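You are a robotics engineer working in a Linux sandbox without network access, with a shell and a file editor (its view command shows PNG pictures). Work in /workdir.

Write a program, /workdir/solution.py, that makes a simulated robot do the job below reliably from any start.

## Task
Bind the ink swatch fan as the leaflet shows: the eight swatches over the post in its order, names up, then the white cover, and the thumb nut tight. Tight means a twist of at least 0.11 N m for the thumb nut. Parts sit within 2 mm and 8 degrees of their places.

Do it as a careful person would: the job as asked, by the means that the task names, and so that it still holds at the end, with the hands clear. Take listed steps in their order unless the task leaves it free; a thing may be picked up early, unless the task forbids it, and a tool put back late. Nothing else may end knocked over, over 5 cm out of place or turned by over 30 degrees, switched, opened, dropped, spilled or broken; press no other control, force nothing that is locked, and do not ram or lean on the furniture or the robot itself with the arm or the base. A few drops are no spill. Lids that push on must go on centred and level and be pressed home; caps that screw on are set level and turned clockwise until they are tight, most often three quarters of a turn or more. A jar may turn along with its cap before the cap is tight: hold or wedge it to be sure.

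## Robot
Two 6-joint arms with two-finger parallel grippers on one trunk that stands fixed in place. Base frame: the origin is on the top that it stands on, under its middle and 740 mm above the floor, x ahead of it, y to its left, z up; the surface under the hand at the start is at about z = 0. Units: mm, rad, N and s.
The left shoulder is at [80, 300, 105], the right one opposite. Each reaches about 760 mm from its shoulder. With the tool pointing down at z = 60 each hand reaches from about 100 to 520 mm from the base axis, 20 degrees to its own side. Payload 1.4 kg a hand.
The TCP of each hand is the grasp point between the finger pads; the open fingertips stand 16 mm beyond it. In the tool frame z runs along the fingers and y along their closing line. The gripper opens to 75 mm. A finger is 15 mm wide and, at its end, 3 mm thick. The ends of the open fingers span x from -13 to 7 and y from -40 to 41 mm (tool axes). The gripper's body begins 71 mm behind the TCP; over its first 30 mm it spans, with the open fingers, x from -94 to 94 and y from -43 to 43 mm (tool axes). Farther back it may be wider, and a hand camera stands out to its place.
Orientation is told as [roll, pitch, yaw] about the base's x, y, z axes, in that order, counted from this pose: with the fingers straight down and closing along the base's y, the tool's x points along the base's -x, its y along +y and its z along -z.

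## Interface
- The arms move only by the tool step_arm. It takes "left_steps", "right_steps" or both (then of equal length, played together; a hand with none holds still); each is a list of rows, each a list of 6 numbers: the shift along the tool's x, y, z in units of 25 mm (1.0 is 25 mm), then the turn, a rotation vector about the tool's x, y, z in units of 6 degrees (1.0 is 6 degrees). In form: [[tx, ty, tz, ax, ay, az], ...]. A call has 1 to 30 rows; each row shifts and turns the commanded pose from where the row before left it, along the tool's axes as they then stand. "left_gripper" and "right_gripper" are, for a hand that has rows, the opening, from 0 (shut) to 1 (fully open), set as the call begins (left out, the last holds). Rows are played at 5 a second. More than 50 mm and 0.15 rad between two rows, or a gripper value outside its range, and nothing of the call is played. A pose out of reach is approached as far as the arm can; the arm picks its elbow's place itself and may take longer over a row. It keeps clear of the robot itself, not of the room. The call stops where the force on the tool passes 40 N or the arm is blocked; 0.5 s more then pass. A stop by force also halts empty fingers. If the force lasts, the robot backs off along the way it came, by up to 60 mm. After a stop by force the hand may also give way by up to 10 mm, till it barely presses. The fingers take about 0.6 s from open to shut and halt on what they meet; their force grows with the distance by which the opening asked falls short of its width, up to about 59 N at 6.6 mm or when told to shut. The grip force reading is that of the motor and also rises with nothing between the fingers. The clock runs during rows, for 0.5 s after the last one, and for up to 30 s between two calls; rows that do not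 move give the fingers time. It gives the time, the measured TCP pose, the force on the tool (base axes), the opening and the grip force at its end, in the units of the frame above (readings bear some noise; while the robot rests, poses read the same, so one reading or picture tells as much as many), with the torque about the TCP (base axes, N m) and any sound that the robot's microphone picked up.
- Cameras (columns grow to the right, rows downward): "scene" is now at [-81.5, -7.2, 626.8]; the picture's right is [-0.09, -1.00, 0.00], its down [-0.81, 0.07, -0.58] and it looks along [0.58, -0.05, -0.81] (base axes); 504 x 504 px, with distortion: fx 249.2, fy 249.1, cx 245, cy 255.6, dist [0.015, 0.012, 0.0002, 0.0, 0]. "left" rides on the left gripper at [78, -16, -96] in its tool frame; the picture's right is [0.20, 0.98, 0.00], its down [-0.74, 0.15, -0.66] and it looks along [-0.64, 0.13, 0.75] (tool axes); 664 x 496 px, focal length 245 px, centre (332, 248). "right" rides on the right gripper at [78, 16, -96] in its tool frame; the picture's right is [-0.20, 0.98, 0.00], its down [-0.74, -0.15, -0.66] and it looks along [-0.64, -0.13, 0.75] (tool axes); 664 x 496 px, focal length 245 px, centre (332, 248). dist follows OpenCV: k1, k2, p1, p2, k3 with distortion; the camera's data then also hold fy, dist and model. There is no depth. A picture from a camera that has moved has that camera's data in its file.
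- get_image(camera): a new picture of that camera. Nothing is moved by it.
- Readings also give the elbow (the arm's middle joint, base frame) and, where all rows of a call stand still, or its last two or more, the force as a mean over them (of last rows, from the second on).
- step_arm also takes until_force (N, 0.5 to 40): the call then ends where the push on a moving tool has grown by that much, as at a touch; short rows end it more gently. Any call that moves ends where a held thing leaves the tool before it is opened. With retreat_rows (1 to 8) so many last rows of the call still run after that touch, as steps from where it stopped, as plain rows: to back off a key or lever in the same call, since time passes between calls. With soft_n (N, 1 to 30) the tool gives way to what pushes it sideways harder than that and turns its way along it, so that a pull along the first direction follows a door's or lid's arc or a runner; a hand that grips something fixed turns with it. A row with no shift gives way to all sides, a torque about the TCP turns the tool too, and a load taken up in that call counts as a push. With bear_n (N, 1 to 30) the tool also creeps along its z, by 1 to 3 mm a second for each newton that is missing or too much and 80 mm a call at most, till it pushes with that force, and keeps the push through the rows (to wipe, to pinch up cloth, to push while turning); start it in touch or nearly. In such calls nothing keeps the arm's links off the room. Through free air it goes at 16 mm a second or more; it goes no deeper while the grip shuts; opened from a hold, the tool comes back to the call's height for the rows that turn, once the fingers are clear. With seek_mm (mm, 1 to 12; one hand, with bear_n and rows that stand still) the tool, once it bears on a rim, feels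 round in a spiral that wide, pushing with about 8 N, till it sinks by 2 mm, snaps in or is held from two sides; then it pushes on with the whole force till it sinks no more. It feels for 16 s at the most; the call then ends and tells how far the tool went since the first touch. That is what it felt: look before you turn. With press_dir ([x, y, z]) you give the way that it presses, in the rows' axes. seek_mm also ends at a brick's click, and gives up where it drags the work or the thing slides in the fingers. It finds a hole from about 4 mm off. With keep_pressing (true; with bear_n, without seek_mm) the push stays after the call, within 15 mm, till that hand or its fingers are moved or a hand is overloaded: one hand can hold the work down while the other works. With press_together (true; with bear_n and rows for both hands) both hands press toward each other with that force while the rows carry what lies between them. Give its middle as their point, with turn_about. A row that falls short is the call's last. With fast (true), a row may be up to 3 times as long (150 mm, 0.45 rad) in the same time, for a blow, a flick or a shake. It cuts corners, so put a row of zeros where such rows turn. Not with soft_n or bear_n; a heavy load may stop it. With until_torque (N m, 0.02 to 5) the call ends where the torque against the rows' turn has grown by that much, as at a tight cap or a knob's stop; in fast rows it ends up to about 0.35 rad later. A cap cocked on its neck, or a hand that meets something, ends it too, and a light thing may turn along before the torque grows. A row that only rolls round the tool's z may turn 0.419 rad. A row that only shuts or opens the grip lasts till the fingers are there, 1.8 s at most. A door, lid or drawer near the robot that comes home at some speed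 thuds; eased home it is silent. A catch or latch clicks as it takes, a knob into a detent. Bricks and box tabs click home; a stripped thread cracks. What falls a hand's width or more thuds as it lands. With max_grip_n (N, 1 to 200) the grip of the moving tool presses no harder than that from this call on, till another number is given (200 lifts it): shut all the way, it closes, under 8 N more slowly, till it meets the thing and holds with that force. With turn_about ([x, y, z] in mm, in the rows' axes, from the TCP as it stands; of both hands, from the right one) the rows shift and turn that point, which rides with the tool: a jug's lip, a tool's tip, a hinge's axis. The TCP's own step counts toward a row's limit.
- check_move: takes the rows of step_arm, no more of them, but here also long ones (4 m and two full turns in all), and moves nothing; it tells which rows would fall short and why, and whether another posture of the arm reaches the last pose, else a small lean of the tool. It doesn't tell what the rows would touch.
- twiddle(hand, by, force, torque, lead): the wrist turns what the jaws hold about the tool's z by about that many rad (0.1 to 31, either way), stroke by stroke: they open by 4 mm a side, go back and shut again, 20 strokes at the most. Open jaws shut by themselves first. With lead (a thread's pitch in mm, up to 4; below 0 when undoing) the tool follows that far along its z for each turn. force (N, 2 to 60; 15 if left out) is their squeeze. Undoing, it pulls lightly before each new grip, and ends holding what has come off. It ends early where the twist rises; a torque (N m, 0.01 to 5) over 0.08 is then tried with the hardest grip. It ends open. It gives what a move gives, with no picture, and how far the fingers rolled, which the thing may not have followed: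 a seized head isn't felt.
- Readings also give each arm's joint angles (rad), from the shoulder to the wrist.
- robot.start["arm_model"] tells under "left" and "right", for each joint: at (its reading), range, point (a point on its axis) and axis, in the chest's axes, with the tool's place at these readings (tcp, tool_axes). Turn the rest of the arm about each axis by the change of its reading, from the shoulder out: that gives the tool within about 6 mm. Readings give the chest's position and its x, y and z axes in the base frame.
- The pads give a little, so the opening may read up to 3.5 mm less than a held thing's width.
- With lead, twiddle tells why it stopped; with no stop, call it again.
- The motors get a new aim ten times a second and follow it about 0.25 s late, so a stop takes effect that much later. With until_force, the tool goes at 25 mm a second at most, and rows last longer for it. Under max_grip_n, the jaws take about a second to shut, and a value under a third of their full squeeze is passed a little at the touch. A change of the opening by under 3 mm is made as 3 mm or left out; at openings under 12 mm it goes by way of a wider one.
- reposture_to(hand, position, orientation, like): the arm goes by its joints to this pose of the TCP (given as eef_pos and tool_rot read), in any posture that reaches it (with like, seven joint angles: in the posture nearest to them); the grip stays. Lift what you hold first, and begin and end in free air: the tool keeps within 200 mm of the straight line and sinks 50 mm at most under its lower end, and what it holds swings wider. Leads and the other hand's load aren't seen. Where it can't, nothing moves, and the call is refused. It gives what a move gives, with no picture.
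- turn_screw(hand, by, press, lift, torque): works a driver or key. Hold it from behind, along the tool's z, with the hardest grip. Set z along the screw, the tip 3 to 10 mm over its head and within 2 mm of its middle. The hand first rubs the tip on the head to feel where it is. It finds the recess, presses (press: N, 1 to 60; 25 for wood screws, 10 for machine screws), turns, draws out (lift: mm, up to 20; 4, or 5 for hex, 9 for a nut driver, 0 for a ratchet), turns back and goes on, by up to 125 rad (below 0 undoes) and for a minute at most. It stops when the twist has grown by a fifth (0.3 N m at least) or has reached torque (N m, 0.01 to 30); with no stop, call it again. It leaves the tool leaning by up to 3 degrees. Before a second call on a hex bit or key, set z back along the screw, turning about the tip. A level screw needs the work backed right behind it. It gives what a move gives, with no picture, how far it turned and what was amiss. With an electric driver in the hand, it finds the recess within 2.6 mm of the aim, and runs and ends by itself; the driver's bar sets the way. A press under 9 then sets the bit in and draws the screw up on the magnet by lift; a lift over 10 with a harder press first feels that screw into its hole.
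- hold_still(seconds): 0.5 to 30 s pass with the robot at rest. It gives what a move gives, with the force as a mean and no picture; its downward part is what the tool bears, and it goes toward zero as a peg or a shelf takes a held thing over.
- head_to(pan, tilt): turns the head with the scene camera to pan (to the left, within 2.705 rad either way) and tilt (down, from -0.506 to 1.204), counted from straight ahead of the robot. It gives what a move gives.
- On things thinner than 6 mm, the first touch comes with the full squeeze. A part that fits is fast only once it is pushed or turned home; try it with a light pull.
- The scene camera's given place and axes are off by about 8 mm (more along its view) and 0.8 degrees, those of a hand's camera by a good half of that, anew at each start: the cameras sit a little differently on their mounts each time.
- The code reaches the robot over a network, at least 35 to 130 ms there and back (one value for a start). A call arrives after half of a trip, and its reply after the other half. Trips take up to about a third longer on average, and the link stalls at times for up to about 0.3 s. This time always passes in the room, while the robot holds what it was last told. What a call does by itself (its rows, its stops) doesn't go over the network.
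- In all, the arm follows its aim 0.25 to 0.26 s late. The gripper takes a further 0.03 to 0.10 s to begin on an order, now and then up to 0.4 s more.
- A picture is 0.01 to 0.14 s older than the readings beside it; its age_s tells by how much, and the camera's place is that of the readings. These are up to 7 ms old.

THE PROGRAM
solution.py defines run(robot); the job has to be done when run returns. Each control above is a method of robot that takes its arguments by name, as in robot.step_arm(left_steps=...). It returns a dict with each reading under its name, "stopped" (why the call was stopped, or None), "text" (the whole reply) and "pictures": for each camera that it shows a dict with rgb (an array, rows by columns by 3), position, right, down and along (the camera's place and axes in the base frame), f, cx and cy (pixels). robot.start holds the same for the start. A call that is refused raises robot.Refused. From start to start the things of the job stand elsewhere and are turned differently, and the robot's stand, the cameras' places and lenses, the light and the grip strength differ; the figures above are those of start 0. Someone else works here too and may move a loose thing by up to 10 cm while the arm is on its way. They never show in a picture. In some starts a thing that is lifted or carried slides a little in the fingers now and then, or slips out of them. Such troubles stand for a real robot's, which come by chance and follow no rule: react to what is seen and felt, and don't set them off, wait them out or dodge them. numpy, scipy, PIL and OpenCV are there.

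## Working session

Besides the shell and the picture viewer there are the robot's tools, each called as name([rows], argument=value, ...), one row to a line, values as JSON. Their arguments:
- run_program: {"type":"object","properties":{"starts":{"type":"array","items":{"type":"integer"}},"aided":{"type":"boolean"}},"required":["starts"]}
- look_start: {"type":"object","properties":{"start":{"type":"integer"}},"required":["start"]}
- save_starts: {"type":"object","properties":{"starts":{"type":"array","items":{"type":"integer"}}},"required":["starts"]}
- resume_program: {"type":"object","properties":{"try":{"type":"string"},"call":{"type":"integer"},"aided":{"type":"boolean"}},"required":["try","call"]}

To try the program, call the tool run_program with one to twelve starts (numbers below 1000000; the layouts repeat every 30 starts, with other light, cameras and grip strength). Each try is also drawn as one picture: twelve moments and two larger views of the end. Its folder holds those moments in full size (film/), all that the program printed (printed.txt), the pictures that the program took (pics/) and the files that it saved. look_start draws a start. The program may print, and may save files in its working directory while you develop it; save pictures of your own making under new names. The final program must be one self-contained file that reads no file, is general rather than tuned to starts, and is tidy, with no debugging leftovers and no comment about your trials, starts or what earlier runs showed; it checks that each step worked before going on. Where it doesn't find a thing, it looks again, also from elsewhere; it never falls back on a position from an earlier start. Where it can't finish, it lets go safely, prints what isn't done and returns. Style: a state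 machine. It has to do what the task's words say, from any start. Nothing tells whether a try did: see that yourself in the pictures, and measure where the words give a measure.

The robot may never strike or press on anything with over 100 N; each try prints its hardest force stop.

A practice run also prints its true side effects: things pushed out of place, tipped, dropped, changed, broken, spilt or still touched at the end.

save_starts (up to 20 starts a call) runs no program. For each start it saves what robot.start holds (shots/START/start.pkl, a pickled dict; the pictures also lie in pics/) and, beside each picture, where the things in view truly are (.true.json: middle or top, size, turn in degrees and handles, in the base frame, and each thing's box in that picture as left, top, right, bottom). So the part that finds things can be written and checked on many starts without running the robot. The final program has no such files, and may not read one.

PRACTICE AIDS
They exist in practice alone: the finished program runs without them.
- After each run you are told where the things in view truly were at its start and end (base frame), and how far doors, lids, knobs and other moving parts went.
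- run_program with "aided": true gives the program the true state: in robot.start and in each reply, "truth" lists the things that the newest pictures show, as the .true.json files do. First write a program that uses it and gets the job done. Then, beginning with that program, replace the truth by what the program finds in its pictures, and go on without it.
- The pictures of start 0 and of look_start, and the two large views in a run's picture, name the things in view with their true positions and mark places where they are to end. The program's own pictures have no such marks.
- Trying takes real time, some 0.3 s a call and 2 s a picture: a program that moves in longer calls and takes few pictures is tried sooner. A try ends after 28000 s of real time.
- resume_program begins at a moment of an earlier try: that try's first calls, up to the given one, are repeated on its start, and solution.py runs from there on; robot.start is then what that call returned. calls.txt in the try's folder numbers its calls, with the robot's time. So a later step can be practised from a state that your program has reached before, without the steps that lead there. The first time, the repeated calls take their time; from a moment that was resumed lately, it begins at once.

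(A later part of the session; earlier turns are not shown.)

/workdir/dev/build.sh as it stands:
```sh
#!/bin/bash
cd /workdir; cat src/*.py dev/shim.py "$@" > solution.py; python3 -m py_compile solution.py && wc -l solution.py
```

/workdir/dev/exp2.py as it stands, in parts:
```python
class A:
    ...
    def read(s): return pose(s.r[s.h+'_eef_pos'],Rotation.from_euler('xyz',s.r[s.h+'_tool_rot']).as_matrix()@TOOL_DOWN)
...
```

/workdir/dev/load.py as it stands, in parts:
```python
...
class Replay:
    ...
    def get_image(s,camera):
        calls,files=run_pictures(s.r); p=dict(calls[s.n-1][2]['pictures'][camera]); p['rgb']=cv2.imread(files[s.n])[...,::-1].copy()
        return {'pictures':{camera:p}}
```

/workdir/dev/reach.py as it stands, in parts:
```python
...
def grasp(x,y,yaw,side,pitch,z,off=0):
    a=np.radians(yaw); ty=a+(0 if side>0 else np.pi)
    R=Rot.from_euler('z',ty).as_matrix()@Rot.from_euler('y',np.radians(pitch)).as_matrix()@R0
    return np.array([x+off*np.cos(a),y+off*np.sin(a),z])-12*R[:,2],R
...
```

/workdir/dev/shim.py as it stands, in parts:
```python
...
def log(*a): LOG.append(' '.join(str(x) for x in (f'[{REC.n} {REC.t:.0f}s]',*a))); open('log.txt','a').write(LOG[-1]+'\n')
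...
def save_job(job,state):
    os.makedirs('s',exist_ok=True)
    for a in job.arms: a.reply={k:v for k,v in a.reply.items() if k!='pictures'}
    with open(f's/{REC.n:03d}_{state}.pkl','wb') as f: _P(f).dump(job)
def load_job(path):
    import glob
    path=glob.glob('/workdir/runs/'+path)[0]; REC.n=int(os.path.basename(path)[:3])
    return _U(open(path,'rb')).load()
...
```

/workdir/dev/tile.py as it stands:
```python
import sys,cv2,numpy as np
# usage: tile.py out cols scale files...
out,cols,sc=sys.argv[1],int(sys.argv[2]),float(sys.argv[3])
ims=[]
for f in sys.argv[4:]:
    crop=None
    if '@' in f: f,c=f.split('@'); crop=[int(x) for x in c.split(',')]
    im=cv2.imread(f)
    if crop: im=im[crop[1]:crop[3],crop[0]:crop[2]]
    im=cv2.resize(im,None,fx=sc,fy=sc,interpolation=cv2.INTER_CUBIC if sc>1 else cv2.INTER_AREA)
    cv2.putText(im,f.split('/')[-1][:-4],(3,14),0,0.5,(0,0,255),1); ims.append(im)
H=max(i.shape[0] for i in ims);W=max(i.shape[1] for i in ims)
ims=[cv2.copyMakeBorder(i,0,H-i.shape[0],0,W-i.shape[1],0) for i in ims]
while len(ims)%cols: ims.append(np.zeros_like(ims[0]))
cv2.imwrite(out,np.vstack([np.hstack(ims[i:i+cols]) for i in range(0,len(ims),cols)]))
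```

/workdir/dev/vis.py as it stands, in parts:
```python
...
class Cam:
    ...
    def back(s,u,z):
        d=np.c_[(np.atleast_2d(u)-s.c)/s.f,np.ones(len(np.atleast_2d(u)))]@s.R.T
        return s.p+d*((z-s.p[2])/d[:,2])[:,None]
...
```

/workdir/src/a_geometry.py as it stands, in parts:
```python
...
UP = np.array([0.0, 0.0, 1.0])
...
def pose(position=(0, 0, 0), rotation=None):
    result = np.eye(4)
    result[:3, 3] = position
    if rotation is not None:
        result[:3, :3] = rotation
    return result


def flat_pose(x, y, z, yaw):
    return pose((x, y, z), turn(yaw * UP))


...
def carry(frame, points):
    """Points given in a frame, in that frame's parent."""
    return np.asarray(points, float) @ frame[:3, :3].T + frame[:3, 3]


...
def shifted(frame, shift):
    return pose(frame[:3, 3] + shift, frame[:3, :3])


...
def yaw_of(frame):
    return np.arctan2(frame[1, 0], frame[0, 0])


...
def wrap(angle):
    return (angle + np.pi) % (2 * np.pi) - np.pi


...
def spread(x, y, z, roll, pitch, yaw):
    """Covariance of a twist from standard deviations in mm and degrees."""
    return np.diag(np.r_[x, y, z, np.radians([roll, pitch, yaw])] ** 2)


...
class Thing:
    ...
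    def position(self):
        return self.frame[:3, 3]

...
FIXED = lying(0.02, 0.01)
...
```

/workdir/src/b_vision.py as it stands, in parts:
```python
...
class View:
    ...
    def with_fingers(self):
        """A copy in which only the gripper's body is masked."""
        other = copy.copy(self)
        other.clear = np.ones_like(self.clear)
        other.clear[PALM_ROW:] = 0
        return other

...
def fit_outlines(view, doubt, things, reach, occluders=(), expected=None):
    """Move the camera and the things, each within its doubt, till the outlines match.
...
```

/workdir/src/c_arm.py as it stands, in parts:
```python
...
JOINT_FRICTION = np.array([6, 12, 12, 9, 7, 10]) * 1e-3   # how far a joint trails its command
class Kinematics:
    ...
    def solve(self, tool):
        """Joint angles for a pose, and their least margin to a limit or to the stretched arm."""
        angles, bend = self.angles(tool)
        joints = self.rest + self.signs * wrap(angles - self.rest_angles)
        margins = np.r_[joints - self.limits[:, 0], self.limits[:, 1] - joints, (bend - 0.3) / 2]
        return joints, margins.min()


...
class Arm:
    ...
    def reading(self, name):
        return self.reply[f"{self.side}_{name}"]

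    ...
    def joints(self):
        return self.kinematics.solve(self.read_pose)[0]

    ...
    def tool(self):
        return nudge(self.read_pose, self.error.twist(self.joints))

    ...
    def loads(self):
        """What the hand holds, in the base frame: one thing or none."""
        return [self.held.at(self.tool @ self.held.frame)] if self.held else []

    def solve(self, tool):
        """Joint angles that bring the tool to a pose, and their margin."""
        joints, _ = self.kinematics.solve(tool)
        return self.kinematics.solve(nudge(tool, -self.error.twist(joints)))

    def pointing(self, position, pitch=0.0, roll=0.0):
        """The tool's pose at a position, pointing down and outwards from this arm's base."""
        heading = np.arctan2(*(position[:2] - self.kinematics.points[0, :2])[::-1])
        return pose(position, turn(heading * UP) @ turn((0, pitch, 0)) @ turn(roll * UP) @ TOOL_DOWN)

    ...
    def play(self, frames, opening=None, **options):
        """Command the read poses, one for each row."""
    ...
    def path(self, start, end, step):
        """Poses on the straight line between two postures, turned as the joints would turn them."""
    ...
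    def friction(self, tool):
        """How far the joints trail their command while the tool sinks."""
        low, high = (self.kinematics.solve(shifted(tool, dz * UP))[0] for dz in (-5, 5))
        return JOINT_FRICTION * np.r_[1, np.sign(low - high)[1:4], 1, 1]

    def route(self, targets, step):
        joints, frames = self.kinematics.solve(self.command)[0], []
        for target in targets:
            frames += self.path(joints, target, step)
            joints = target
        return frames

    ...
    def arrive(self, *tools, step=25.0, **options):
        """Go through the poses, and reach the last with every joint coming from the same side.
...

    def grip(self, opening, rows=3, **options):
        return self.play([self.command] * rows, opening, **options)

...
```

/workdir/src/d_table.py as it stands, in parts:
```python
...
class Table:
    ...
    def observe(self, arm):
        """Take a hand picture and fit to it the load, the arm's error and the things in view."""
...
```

```bash
cd /workdir; python3 - <<'E'
def sub(f,a,b,c=1):
    s=open(f).read(); assert a in s,(f,a); open(f,'w').write(s.replace(a,b) if c==0 else s.replace(a,b,c))
sub('src/c_arm.py','''    def grip(self''','''    def follow(self, tools, **options):
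        """Go along closely spaced poses, leading each joint by its friction."""
        targets = np.array([self.solve(tool)[0] for tool in tools])
        lead = 0.7 * JOINT_FRICTION * np.tanh(np.gradient(targets, axis=0) / 0.002)
        return self.play(self.route(targets + self.lag + lead, 25.0), **options)

    def grip(self''')
E
cat > dev/x1.py <<'E'
def experiment(robot):
    self=load_job('011*/s/373_pecked.pkl'); arm=self.grasp.arm; tb=self.table
    post=carry(tb.back.frame,(45,0,0))*[1,1,0]
    nut=arm.loads[0]; nut.frame=flat_pose(*post[:2],nut.position[2],0); tb.loose={}
    def tell(t): log('>>',t,'tool',arm.tool[:3,3]-post,'roll',arm.joints[5].round(2),arm.reading('ft_force'),arm.reading('torque'),arm.opening,arm.reading('grasp_force'))
    def look():
        v=tb.observe(arm); nut.doubt=spread(.3,.3,1.5,.3,.3,.1); _,m=fit_outlines(v.with_fingers(),FIXED,[nut],3)
        log('nut',m['nut'],nut.position-post); nut.frame=flat_pose(*post[:2],nut.position[2],0)
    tell('start'); arm.grip(45); arm.held=None
    for k in range(14):
        hold=lambda roll,dz=0: arm.pointing(post+(nut.position[2]+16-6.5+dz)*UP,0,roll)
        now=wrap(yaw_of(arm.tool)-yaw_of(hold(0)))
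        arm.follow([hold(r,2) for r in np.linspace(now,1.6,int(abs(1.6-now)/0.09)+2)]); tell('back')
        arm.arrive(hold(1.6)); look(); save_job(self,'open')
        arm.grip(0,rows=4,max_grip_n=10); tell('gripped')
        t0=arm.tool
        about=lambda a: shifted(pose(post)@flat_pose(0,0,0,-a)@pose(-post)@t0,-(2.5+a/6.28)*UP)
        for a in (0,1.08,2.16):
            arm.follow([about(x) for x in np.linspace(a,a+1.08,13)]); tell(f'turned {k}')
        arm.grip(45)
E
dev/build.sh dev/x1.py
```

```text
1458 solution.py
```

resume_program(try="011_start2", call=373)

```text
start 2: the program ran to its end; ended at 926 s after 126 calls; force stops 0; side effects: none; picture: runs/013_start2/film.png
truly, at the start (base frame, mm): red swatch middle [252.0, 135.0, 20.0], turned 0.0 degrees; orange swatch middle [388.0, 135.0, 20.0], turned -180.0 degrees; yellow swatch middle [388.0, -185.0, 20.0], turned 0.0 degrees; green swatch middle [252.0, 275.0, 20.0], turned 0.0 degrees; blue swatch middle [252.0, -115.0, 20.0], turned -180.0 degrees; purple swatch middle [388.0, 275.0, 20.0], turned -180.0 degrees; brown swatch middle [388.0, -115.0, 20.0], turned 0.0 degrees; grey swatch middle [252.0, 205.0, 20.0], turned -180.0 degrees; fan front cover middle [388.0, 205.0, 21.0], turned 0.0 degrees; thumb nut middle [413.0, -233.0, 17.0], turned 114.0 degrees; fan back cover middle [320.0, 10.0, 32.0], turned -90.0 degrees; beige project board middle [320.0, 10.0, 23.0], turned -90.0 degrees; leaflet middle [580.0, 10.0, 133.0], turned -90.0 degrees; green t-shirt middle [521.0, 698.0, 34.0], its own corners (two of the hem, then the upper outer ends) [[489.0, 687.0, 13.0], [515.0, 680.0, 5.0], [579.0, 612.0, 5.0], [494.0, 798.0, 6.0]], the middle of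 its top edge [565.0, 715.0, 6.0], 21% lying open; shirt basket middle [520.0, 700.0, 43.0], turned -90.0 degrees
truly, at the end (base frame, mm): orange swatch middle [319.0, 10.0, 23.0], turned -90.0 degrees; blue swatch middle [319.0, 10.0, 29.0], turned -91.0 degrees; purple swatch middle [319.0, 10.0, 31.0], turned -91.0 degrees; brown swatch middle [320.0, 11.0, 33.0], turned -91.0 degrees; grey swatch middle [320.0, 10.0, 35.0], turned -91.0 degrees; fan front cover middle [319.0, 11.0, 37.0], turned -91.0 degrees; thumb nut middle [320.0, 55.0, 45.0], turned -60.0 degrees; fan back cover middle [320.0, 10.0, 32.0], turned -90.0 degrees; beige project board middle [320.0, 10.0, 23.0], turned -90.0 degrees; leaflet middle [580.0, 10.0, 133.0], turned -90.0 degrees
[498 925s] >> turned 13 tool [ 2.5   1.81 58.45] roll -1.59 [3.4, -2.9, 1.6] [-0.01, 0.06, 0.14] 23.1 8.7
real 885 cpu 6
```

```bash
cd /workdir; cut -c1-200 runs/013_start2/log.txt | tr -s ' ' | grep -v 'see l\|back tool' | sed 's/^\[[0-9]* [0-9]*s\] //; s/>> //; s/tool //' | awk '{printf "%s\n",$0}' | sed -n '1,13p;38,80p'
```

```text
start [-0.86 0.55 63.31] roll -0.09 [1.8, -1.0, 3.1] [0.09, 0.09, -0.02] 22.8 21.6
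nut (59, 62) [-0.16 0.26 57.85]
gripped [-1.22 -0.09 65.64] roll 1.39 [-0.9, 1.5, 1.2] [-0.02, -0.03, -0.03] 23.1 13.4
turned 0 [-1.02 0.61 65.51] roll 0.38 [-2.2, 1.7, -0.5] [0.01, 0.01, 0.06] 23.1 13.0
turned 0 [ 0.53 1.18 65.47] roll -0.59 [0.2, -0.3, 1.0] [-0.05, -0.02, 0.07] 23.1 12.9
turned 0 [ 1.4 1.24 65.14] roll -1.61 [3.5, -4.4, 1.7] [0.08, 0.05, 0.08] 23.1 12.7
nut (56, 62) [ 0.22 0.08 57.61]
gripped [-0.32 0.24 66.06] roll 1.39 [-0.4, 0.8, 1.7] [0.0, 0.01, 0.0] 23.1 12.4
turned 1 [ 0.26 0.25 66.06] roll 0.38 [1.5, -0.8, -0.8] [0.01, -0.01, 0.09] 23.1 12.6
turned 1 [ 0.63 0.53 66. ] roll -0.59 [1.7, -1.4, 0.7] [-0.04, -0.05, 0.09] 23.1 12.4
turned 1 [ 0.2 0.31 65.29] roll -1.6 [0.6, 0.7, 0.0] [-0.04, 0.01, 0.05] 23.1 12.3
nut (60, 62) [ 0.25 0.01 57.08]
gripped [-0.98 -0.11 65.71] roll 1.4 [-2.0, 1.5, 0.5] [-0.06, -0.02, -0.04] 23.4 11.6
gripped [-0.1 -1. 65.21] roll 1.4 [0.4, 1.2, 0.4] [-0.01, -0.02, -0.02] 23.1 14.0
turned 7 [-0.41 -0.02 64.9 ] roll 0.39 [-3.4, 2.6, -1.3] [0.03, -0.03, 0.03] 23.1 14.3
turned 7 [ 0.56 0.47 64.68] roll -0.58 [3.0, -4.4, 0.9] [0.04, 0.0, 0.06] 23.1 13.6
turned 7 [ 1.36 0.77 63.95] roll -1.6 [1.9, -2.3, 0.8] [0.01, -0.01, 0.07] 22.8 13.8
nut (51, 62) [ 0.7 -0.29 54.36]
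gripped [ 0.17 -0.59 63.39] roll 1.4 [-0.1, 0.3, 0.5] [-0.05, -0.03, -0.01] 23.1 13.7
turned 8 [ 0.04 -0.04 63.48] roll 0.38 [-1.6, 0.5, -1.0] [0.06, -0.01, 0.05] 23.1 14.5
turned 8 [ 0.27 0.39 63.27] roll -0.58 [2.5, -3.6, 1.6] [0.02, 0.07, 0.07] 23.1 13.9
turned 8 [ 1.79 0.84 62.33] roll -1.6 [3.8, -4.6, 2.1] [0.03, -0.03, 0.09] 23.1 14.2
nut (42, 62) [ 0.91 -0.49 54.09]
gripped [ 0.77 -1.02 63.23] roll 1.4 [-1.4, 1.0, 0.0] [-0.07, 0.02, -0.02] 23.1 14.4
turned 9 [ 0.19 -0.37 64.01] roll 0.38 [-4.1, 3.2, -1.7] [0.01, -0.01, 0.07] 23.1 14.1
turned 9 [ 0.46 0.7 62.9 ] roll -0.58 [3.4, -3.4, 0.9] [0.03, 0.04, 0.06] 23.1 14.0
turned 9 [ 1.26 1.07 62.21] roll -1.6 [2.9, -3.9, 0.8] [0.03, 0.01, 0.08] 23.1 14.1
nut (47, 62) [ 0.56 -0.18 53.57]
gripped [ 0.18 0.35 61.98] roll 1.39 [-1.3, 0.5, 0.1] [-0.01, -0.03, -0.04] 23.1 13.2
turned 10 [ 0.76 -0.31 61.84] roll 0.38 [-3.1, 2.8, -1.2] [0.02, -0.02, 0.09] 23.1 13.9
turned 10 [ 0.67 -0.79 61.31] roll -0.58 [3.3, -2.1, 1.8] [-0.04, 0.0, 0.08] 23.1 13.5
turned 10 [ 0.44 0.17 61.06] roll -1.6 [3.7, -5.3, 1.0] [0.09, -0.03, 0.05] 23.1 13.5
nut (43, 62) [ 0.88 -0.47 52.95]
gripped [ 0.65 -0.42 63.11] roll 1.39 [-2.1, 1.8, 0.5] [-0.03, -0.05, 0.03] 23.1 10.5
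turned 11 [-0.12 0.19 62.79] roll 0.38 [-4.0, 3.3, -1.4] [0.02, 0.02, 0.08] 23.1 10.6
turned 11 [ 0.71 0.39 62.8 ] roll -0.58 [2.9, -2.7, 1.9] [0.01, -0.01, 0.11] 22.8 10.1
turned 11 [ 0.69 0.44 61.73] roll -1.59 [-0.9, 2.4, -0.9] [-0.08, 0.02, 0.16] 23.1 11.6
nut (35, 62) [ 0.87 -0.48 52.77]
gripped [-0.24 -0.77 59.19] roll 1.39 [-2.8, 1.4, -0.7] [-0.08, -0.02, -0.01] 23.1 13.9
turned 12 [ 1.41 -0.11 59.07] roll 0.39 [-2.2, 1.3, -0.2] [0.03, -0.05, 0.18] 22.8 9.4
turned 12 [ 1.06 -1.07 58.79] roll -0.57 [2.1, -2.3, 0.3] [-0.02, -0.01, 0.15] 22.8 9.1
turned 12 [ 0.43 0.29 57.97] roll -1.59 [-1.5, -0.2, -0.7] [-0.05, -0.02, 0.25] 22.8 9.0
nut (30, 62) [ 0.65 -0.38 52.8 ]
gripped [-0.69 -1.18 59.63] roll 1.4 [-0.4, 0.6, -0.4] [-0.06, 0.01, -0.04] 22.8 12.1
turned 13 [ 1. 0.02 59.74] roll 0.39 [-5.2, 4.4, 0.6] [0.02, -0.05, 0.1] 22.8 8.6
turned 13 [ 0.56 0.16 59.79] roll -0.57 [5.9, -4.9, 1.8] [0.01, 0.07, 0.13] 23.1 8.7
turned 13 [ 2.5 1.81 58.45] roll -1.59 [3.4, -2.9, 1.6] [-0.01, 0.06, 0.14] 23.1 8.7
```

```bash
cd /workdir; ls runs/013_start2/s | tail -4; cat > dev/x1.py <<'E'
def experiment(robot):
    import glob
    self=load_job('013*/s/'+os.path.basename(sorted(glob.glob('/workdir/runs/013*/s/*open.pkl'))[-2])); arm=self.grasp.arm; tb=self.table
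    post=carry(tb.back.frame,(45,0,0))*[1,1,0]
    def tell(t): log('>>',t,'tool',arm.tool[:3,3]-post,'roll',arm.joints[5].round(2),'lag6',((arm.kinematics.solve(arm.command)[0]-arm.joints-arm.lag)[5]*1e3).round(),arm.reading('ft_force'),arm.reading('torque'),arm.opening,arm.reading('grasp_force'))
    hold=lambda roll,dz=0: arm.pointing(post+(52.3+16-7+dz)*UP,0,roll)
    for F in (16,22,30,40,200):
        now=wrap(yaw_of(arm.tool)-yaw_of(hold(0)))
        arm.follow([hold(r,2) for r in np.linspace(now,0.7,int(abs(0.7-now)/0.09)+2)])
        arm.arrive(hold(0.7)); tb.observe(arm)
        r=robot.get_image(camera='scene'); log([t for t in r.get('truth',[]) if 'nut' in t['name']],[k for k in r])
        arm.grip(0,rows=4,max_grip_n=F); tell(f'gripped {F}'); save_job(self,'gripped')
        t0=arm.tool
        about=lambda a: shifted(pose(post)@flat_pose(0,0,0,-a)@pose(-post)@t0,-2*UP)
        for a in (0,0.2,0.4,0.6,0.8,1.0):
            arm.follow([about(x) for x in np.linspace(a,a+0.2,4)]); tell(f'turned {F}')
        arm.grip(45)
    r=robot.get_image(camera='scene'); log([t for t in r.get('truth',[]) if 'nut' in t['name']])
E
dev/build.sh dev/x1.py
```

```text
467_open.pkl
476_open.pkl
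485_open.pkl
494_open.pkl
1456 solution.py
```

resume_program(try="013_start2", call=485, aided=true)

```text
start 2: the program ran to its end; ended at 976 s after 61 calls; force stops 0; side effects: none; picture: runs/014_start2/film.png
truly, at the start (base frame, mm): red swatch middle [252.0, 135.0, 20.0], turned 0.0 degrees; orange swatch middle [388.0, 135.0, 20.0], turned -180.0 degrees; yellow swatch middle [388.0, -185.0, 20.0], turned 0.0 degrees; green swatch middle [252.0, 275.0, 20.0], turned 0.0 degrees; blue swatch middle [252.0, -115.0, 20.0], turned -180.0 degrees; purple swatch middle [388.0, 275.0, 20.0], turned -180.0 degrees; brown swatch middle [388.0, -115.0, 20.0], turned 0.0 degrees; grey swatch middle [252.0, 205.0, 20.0], turned -180.0 degrees; fan front cover middle [388.0, 205.0, 21.0], turned 0.0 degrees; thumb nut middle [413.0, -233.0, 17.0], turned 114.0 degrees; fan back cover middle [320.0, 10.0, 32.0], turned -90.0 degrees; beige project board middle [320.0, 10.0, 23.0], turned -90.0 degrees; leaflet middle [580.0, 10.0, 133.0], turned -90.0 degrees; green t-shirt middle [521.0, 698.0, 34.0], its own corners (two of the hem, then the upper outer ends) [[489.0, 687.0, 13.0], [515.0, 680.0, 5.0], [579.0, 612.0, 5.0], [494.0, 798.0, 6.0]], the middle of its top edge [565.0, 715.0, 6.0], 21% lying open; shirt basket middle [520.0, 700.0, 43.0], turned -90.0 degrees
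truly, at the end (base frame, mm): orange swatch middle [319.0, 10.0, 23.0], turned -90.0 degrees; yellow swatch middle [320.0, 10.0, 25.0], turned -90.0 degrees; blue swatch middle [319.0, 10.0, 29.0], turned -91.0 degrees; purple swatch middle [319.0, 10.0, 31.0], turned -91.0 degrees; brown swatch middle [320.0, 11.0, 33.0], turned -91.0 degrees; grey swatch middle [320.0, 10.0, 35.0], turned -91.0 degrees; fan front cover middle [319.0, 11.0, 37.0], turned -91.0 degrees; thumb nut middle [320.0, 55.0, 45.0], turned -155.0 degrees; fan back cover middle [320.0, 10.0, 32.0], turned -90.0 degrees; beige project board middle [320.0, 10.0, 23.0], turned -90.0 degrees; leaflet middle [580.0, 10.0, 133.0], turned -90.0 degrees
[546 976s] [{'name': 'thumb nut', 'centre': [320.0, 55.0, 45.0], 'size': [24.0, 24.0, 13.0], 'yaw': -155.0, 'tilt': 0, 'foot_top_z': [39.0, 52.0]}]
real 305 cpu 2
```

```bash
cd /workdir; cut -c1-330 runs/014_start2/log.txt | tr -s ' ' | grep -v 'see l' | sed 's/^\[[0-9]* [0-9]*s\] //; s/>> //; s/tool //'
```

```text
[{'name': 'thumb nut', 'centre': [320.0, 55.0, 45.0], 'size': [24.0, 24.0, 13.0], 'yaw': -53.0, 'tilt': 0, 'foot_top_z': [39.0, 52.0]}] ['stopped', 'text', 'taken', 'truth', 'pictures']
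gripped 16 [-0.4 -0.11 60.14] roll 0.54 lag6 6.0 [-0.9, 1.3, 0.9] [0.0, -0.02, -0.04] 22.8 16.1
turned 16 [-0.27 0.41 60.49] roll 0.38 lag6 -19.0 [-2.0, 0.9, -1.1] [0.08, 0.0, 0.17] 22.8 16.3
turned 16 [-0.47 0.17 60.44] roll 0.2 lag6 -22.0 [-3.3, 3.1, -1.6] [0.01, 0.0, 0.18] 23.1 16.8
turned 16 [ 0.12 0.39 60.31] roll 0.01 lag6 -14.0 [-5.0, 4.9, -1.8] [0.05, -0.05, 0.18] 23.1 16.7
turned 16 [ 0.83 -0.39 60.56] roll -0.16 lag6 -17.0 [-2.1, 1.3, 0.1] [-0.04, 0.04, 0.23] 22.8 15.3
turned 16 [ 0.84 -0.46 60.3 ] roll -0.34 lag6 -21.0 [3.7, -3.6, 2.6] [-0.01, 0.04, 0.2] 23.1 17.1
turned 16 [ 0.33 0.19 60.26] roll -0.52 lag6 -14.0 [4.2, -4.1, 1.7] [0.04, -0.05, 0.1] 23.1 16.7
[{'name': 'thumb nut', 'centre': [320.0, 55.0, 45.0], 'size': [24.0, 24.0, 13.0], 'yaw': -66.0, 'tilt': 0, 'foot_top_z': [39.0, 52.0]}] ['stopped', 'text', 'taken', 'truth', 'pictures']
gripped 22 [ 0.86 0.1 60.47] roll 0.54 lag6 12.0 [-0.9, 1.2, 1.3] [-0.04, 0.01, 0.02] 23.1 21.7
turned 22 [ 1.15 -0.1 60.73] roll 0.36 lag6 -12.0 [-4.4, 3.2, -1.9] [0.04, 0.0, 0.16] 22.8 19.3
turned 22 [ 1.99 -0.19 60.7 ] roll 0.2 lag6 -29.0 [-3.7, 2.4, -2.3] [0.02, -0.04, 0.22] 22.8 18.8
turned 22 [ 1.69 -0.31 60.79] roll 0.02 lag6 -26.0 [-3.5, 3.4, -1.9] [0.06, -0.03, 0.21] 23.1 20.5
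turned 22 [ 1.16 -0.69 60.88] roll -0.16 lag6 -18.0 [-0.6, 0.8, -1.0] [-0.01, -0.04, 0.13] 22.8 20.6
turned 22 [ 1.37 -0.8 60.94] roll -0.33 lag6 -29.0 [2.5, -2.6, 1.5] [0.06, -0.04, 0.24] 22.8 18.4
turned 22 [ 0.86 -0.39 60.82] roll -0.52 lag6 -23.0 [3.5, -3.0, 1.1] [0.02, 0.02, 0.21] 23.1 21.2
[{'name': 'thumb nut', 'centre': [320.0, 55.0, 45.0], 'size': [24.0, 24.0, 13.0], 'yaw': -72.0, 'tilt': 0, 'foot_top_z': [39.0, 52.0]}] ['stopped', 'text', 'taken', 'truth', 'pictures']
gripped 30 [-0.82 0.64 57.84] roll 0.54 lag6 8.0 [-2.7, 1.6, 0.2] [-0.1, 0.0, 0.01] 22.8 26.5
turned 30 [ 1.02 0.14 57.81] roll 0.38 lag6 -25.0 [-0.2, 0.7, 0.0] [0.05, -0.03, 0.23] 23.1 27.3
turned 30 [ 0.66 0.46 57.7 ] roll 0.19 lag6 -15.0 [-5.3, 5.0, -1.4] [0.01, -0.03, 0.23] 22.4 27.9
turned 30 [ 1.25 -0.4 58.17] roll 0.03 lag6 -35.0 [-1.2, 0.6, -0.9] [0.07, -0.03, 0.29] 22.4 27.8
turned 30 [ 1.74 -1.11 58.24] roll -0.14 lag6 -36.0 [-0.6, 0.2, 0.4] [-0.01, 0.0, 0.33] 22.8 29.5
turned 30 [ 0.81 -0.01 58.33] roll -0.33 lag6 -29.0 [2.4, -2.0, 0.3] [-0.04, -0.03, 0.25] 22.8 29.7
turned 30 [ 0.9 -0.9 58.29] roll -0.51 lag6 -32.0 [1.5, -2.2, -0.3] [-0.07, 0.04, 0.28] 22.4 27.7
[{'name': 'thumb nut', 'centre': [320.0, 55.0, 45.0], 'size': [24.0, 24.0, 13.0], 'yaw': -85.0, 'tilt': 0, 'foot_top_z': [39.0, 52.0]}] ['stopped', 'text', 'taken', 'truth', 'pictures']
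gripped 40 [-0.21 0.18 60.66] roll 0.54 lag6 9.0 [0.1, 0.4, 0.0] [-0.17, -0.02, 0.0] 22.8 37.8
turned 40 [ 1.19 -0.03 61.01] roll 0.39 lag6 -36.0 [-1.0, 0.4, -0.9] [0.05, 0.03, 0.29] 22.4 36.3
turned 40 [ 1.21 -0.13 60.87] roll 0.22 lag6 -49.0 [-3.5, 1.0, -2.2] [0.07, -0.01, 0.4] 22.4 36.7
turned 40 [ 0.95 0.1 60.95] roll 0.05 lag6 -54.0 [-4.8, 4.9, -3.1] [-0.1, 0.0, 0.57] 22.4 37.0
turned 40 [ 2.24 -1.44 61.02] roll -0.15 lag6 -28.0 [-0.6, 0.5, -0.9] [0.0, -0.01, 0.28] 22.8 34.0
turned 40 [ 1.21 -0.54 61. ] roll -0.33 lag6 -25.0 [0.7, -1.0, -0.1] [0.01, -0.06, 0.27] 22.4 31.2
turned 40 [ 1.44 -2.27 61.13] roll -0.5 lag6 -42.0 [5.4, -5.0, 1.4] [0.01, 0.03, 0.38] 22.8 33.5
[{'name': 'thumb nut', 'centre': [320.0, 55.0, 45.0], 'size': [24.0, 24.0, 13.0], 'yaw': -106.0, 'tilt': 0, 'foot_top_z': [39.0, 52.0]}] ['stopped', 'text', 'taken', 'truth', 'pictures']
gripped 200 [ 0.38 0.24 62.41] roll 0.54 lag6 5.0 [-0.4, 0.7, 1.7] [-0.01, -0.01, -0.02] 22.4 57.1
turned 200 [ 0.9 0.09 62.93] roll 0.42 lag6 -64.0 [-1.1, 1.5, 0.2] [0.04, 0.05, 0.57] 22.4 57.0
turned 200 [ 0.63 0.16 62.9 ] roll 0.25 lag6 -76.0 [-4.5, 3.6, -1.9] [0.03, -0.01, 0.65] 22.4 56.6
turned 200 [ 0.58 0.16 63.08] roll 0.08 lag6 -84.0 [-3.6, 3.2, -1.8] [-0.03, -0.03, 0.72] 22.4 57.0
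turned 200 [ 0.37 0.18 62.95] roll -0.09 lag6 -90.0 [-2.9, 2.2, -2.1] [0.08, -0.08, 0.96] 22.4 57.3
turned 200 [ 0.65 0.21 63.02] roll -0.26 lag6 -99.0 [1.9, -2.1, 0.0] [-0.06, 0.02, 0.89] 22.4 57.1
turned 200 [ 1.14 -1.71 62.87] roll -0.46 lag6 -70.0 [3.5, -3.4, 1.3] [0.06, -0.01, 0.61] 22.8 56.3
[{'name': 'thumb nut', 'centre': [320.0, 55.0, 45.0], 'size': [24.0, 24.0, 13.0], 'yaw': -155.0, 'tilt': 0, 'foot_top_z': [39.0, 52.0]}]
```

```bash
cd /workdir; python3 - <<'E'
import pickle,glob
for r in ('011','013','014'):
    s,calls,fix=pickle.load(open(glob.glob(f'runs/{r}*/log.pkl')[0],'rb'))
    keys=set(k for c in calls for k in c[2] if not k.startswith(('left','right')))
    print(r,keys,set(l for c in calls for l in c[2]['text'].split('\n') if 'sound' in l or 'crack' in l or 'click' in l or 'hear' in l))
E
F=($(ls runs/013_start2/pics/*left.png | tail -14)); python3 dev/tile.py view/t.png 3 4 ${F[0]}@250,160,410,290 ${F[9]}@250,160,410,290 ${F[13]}@250,160,410,290
```

```text
011 {'taken', 'stopped', 'pictures', 'head pan, tilt', 'chest axes', 'chest position', 'time_s', 'text'} set()
013 {'taken', 'stopped', 'pictures', 'head pan, tilt', 'chest axes', 'chest position', 'time_s', 'text'} set()
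014 {'taken', 'stopped', 'pictures', 'truth', 'head pan, tilt', 'chest axes', 'chest position', 'time_s', 'text'} set()
```

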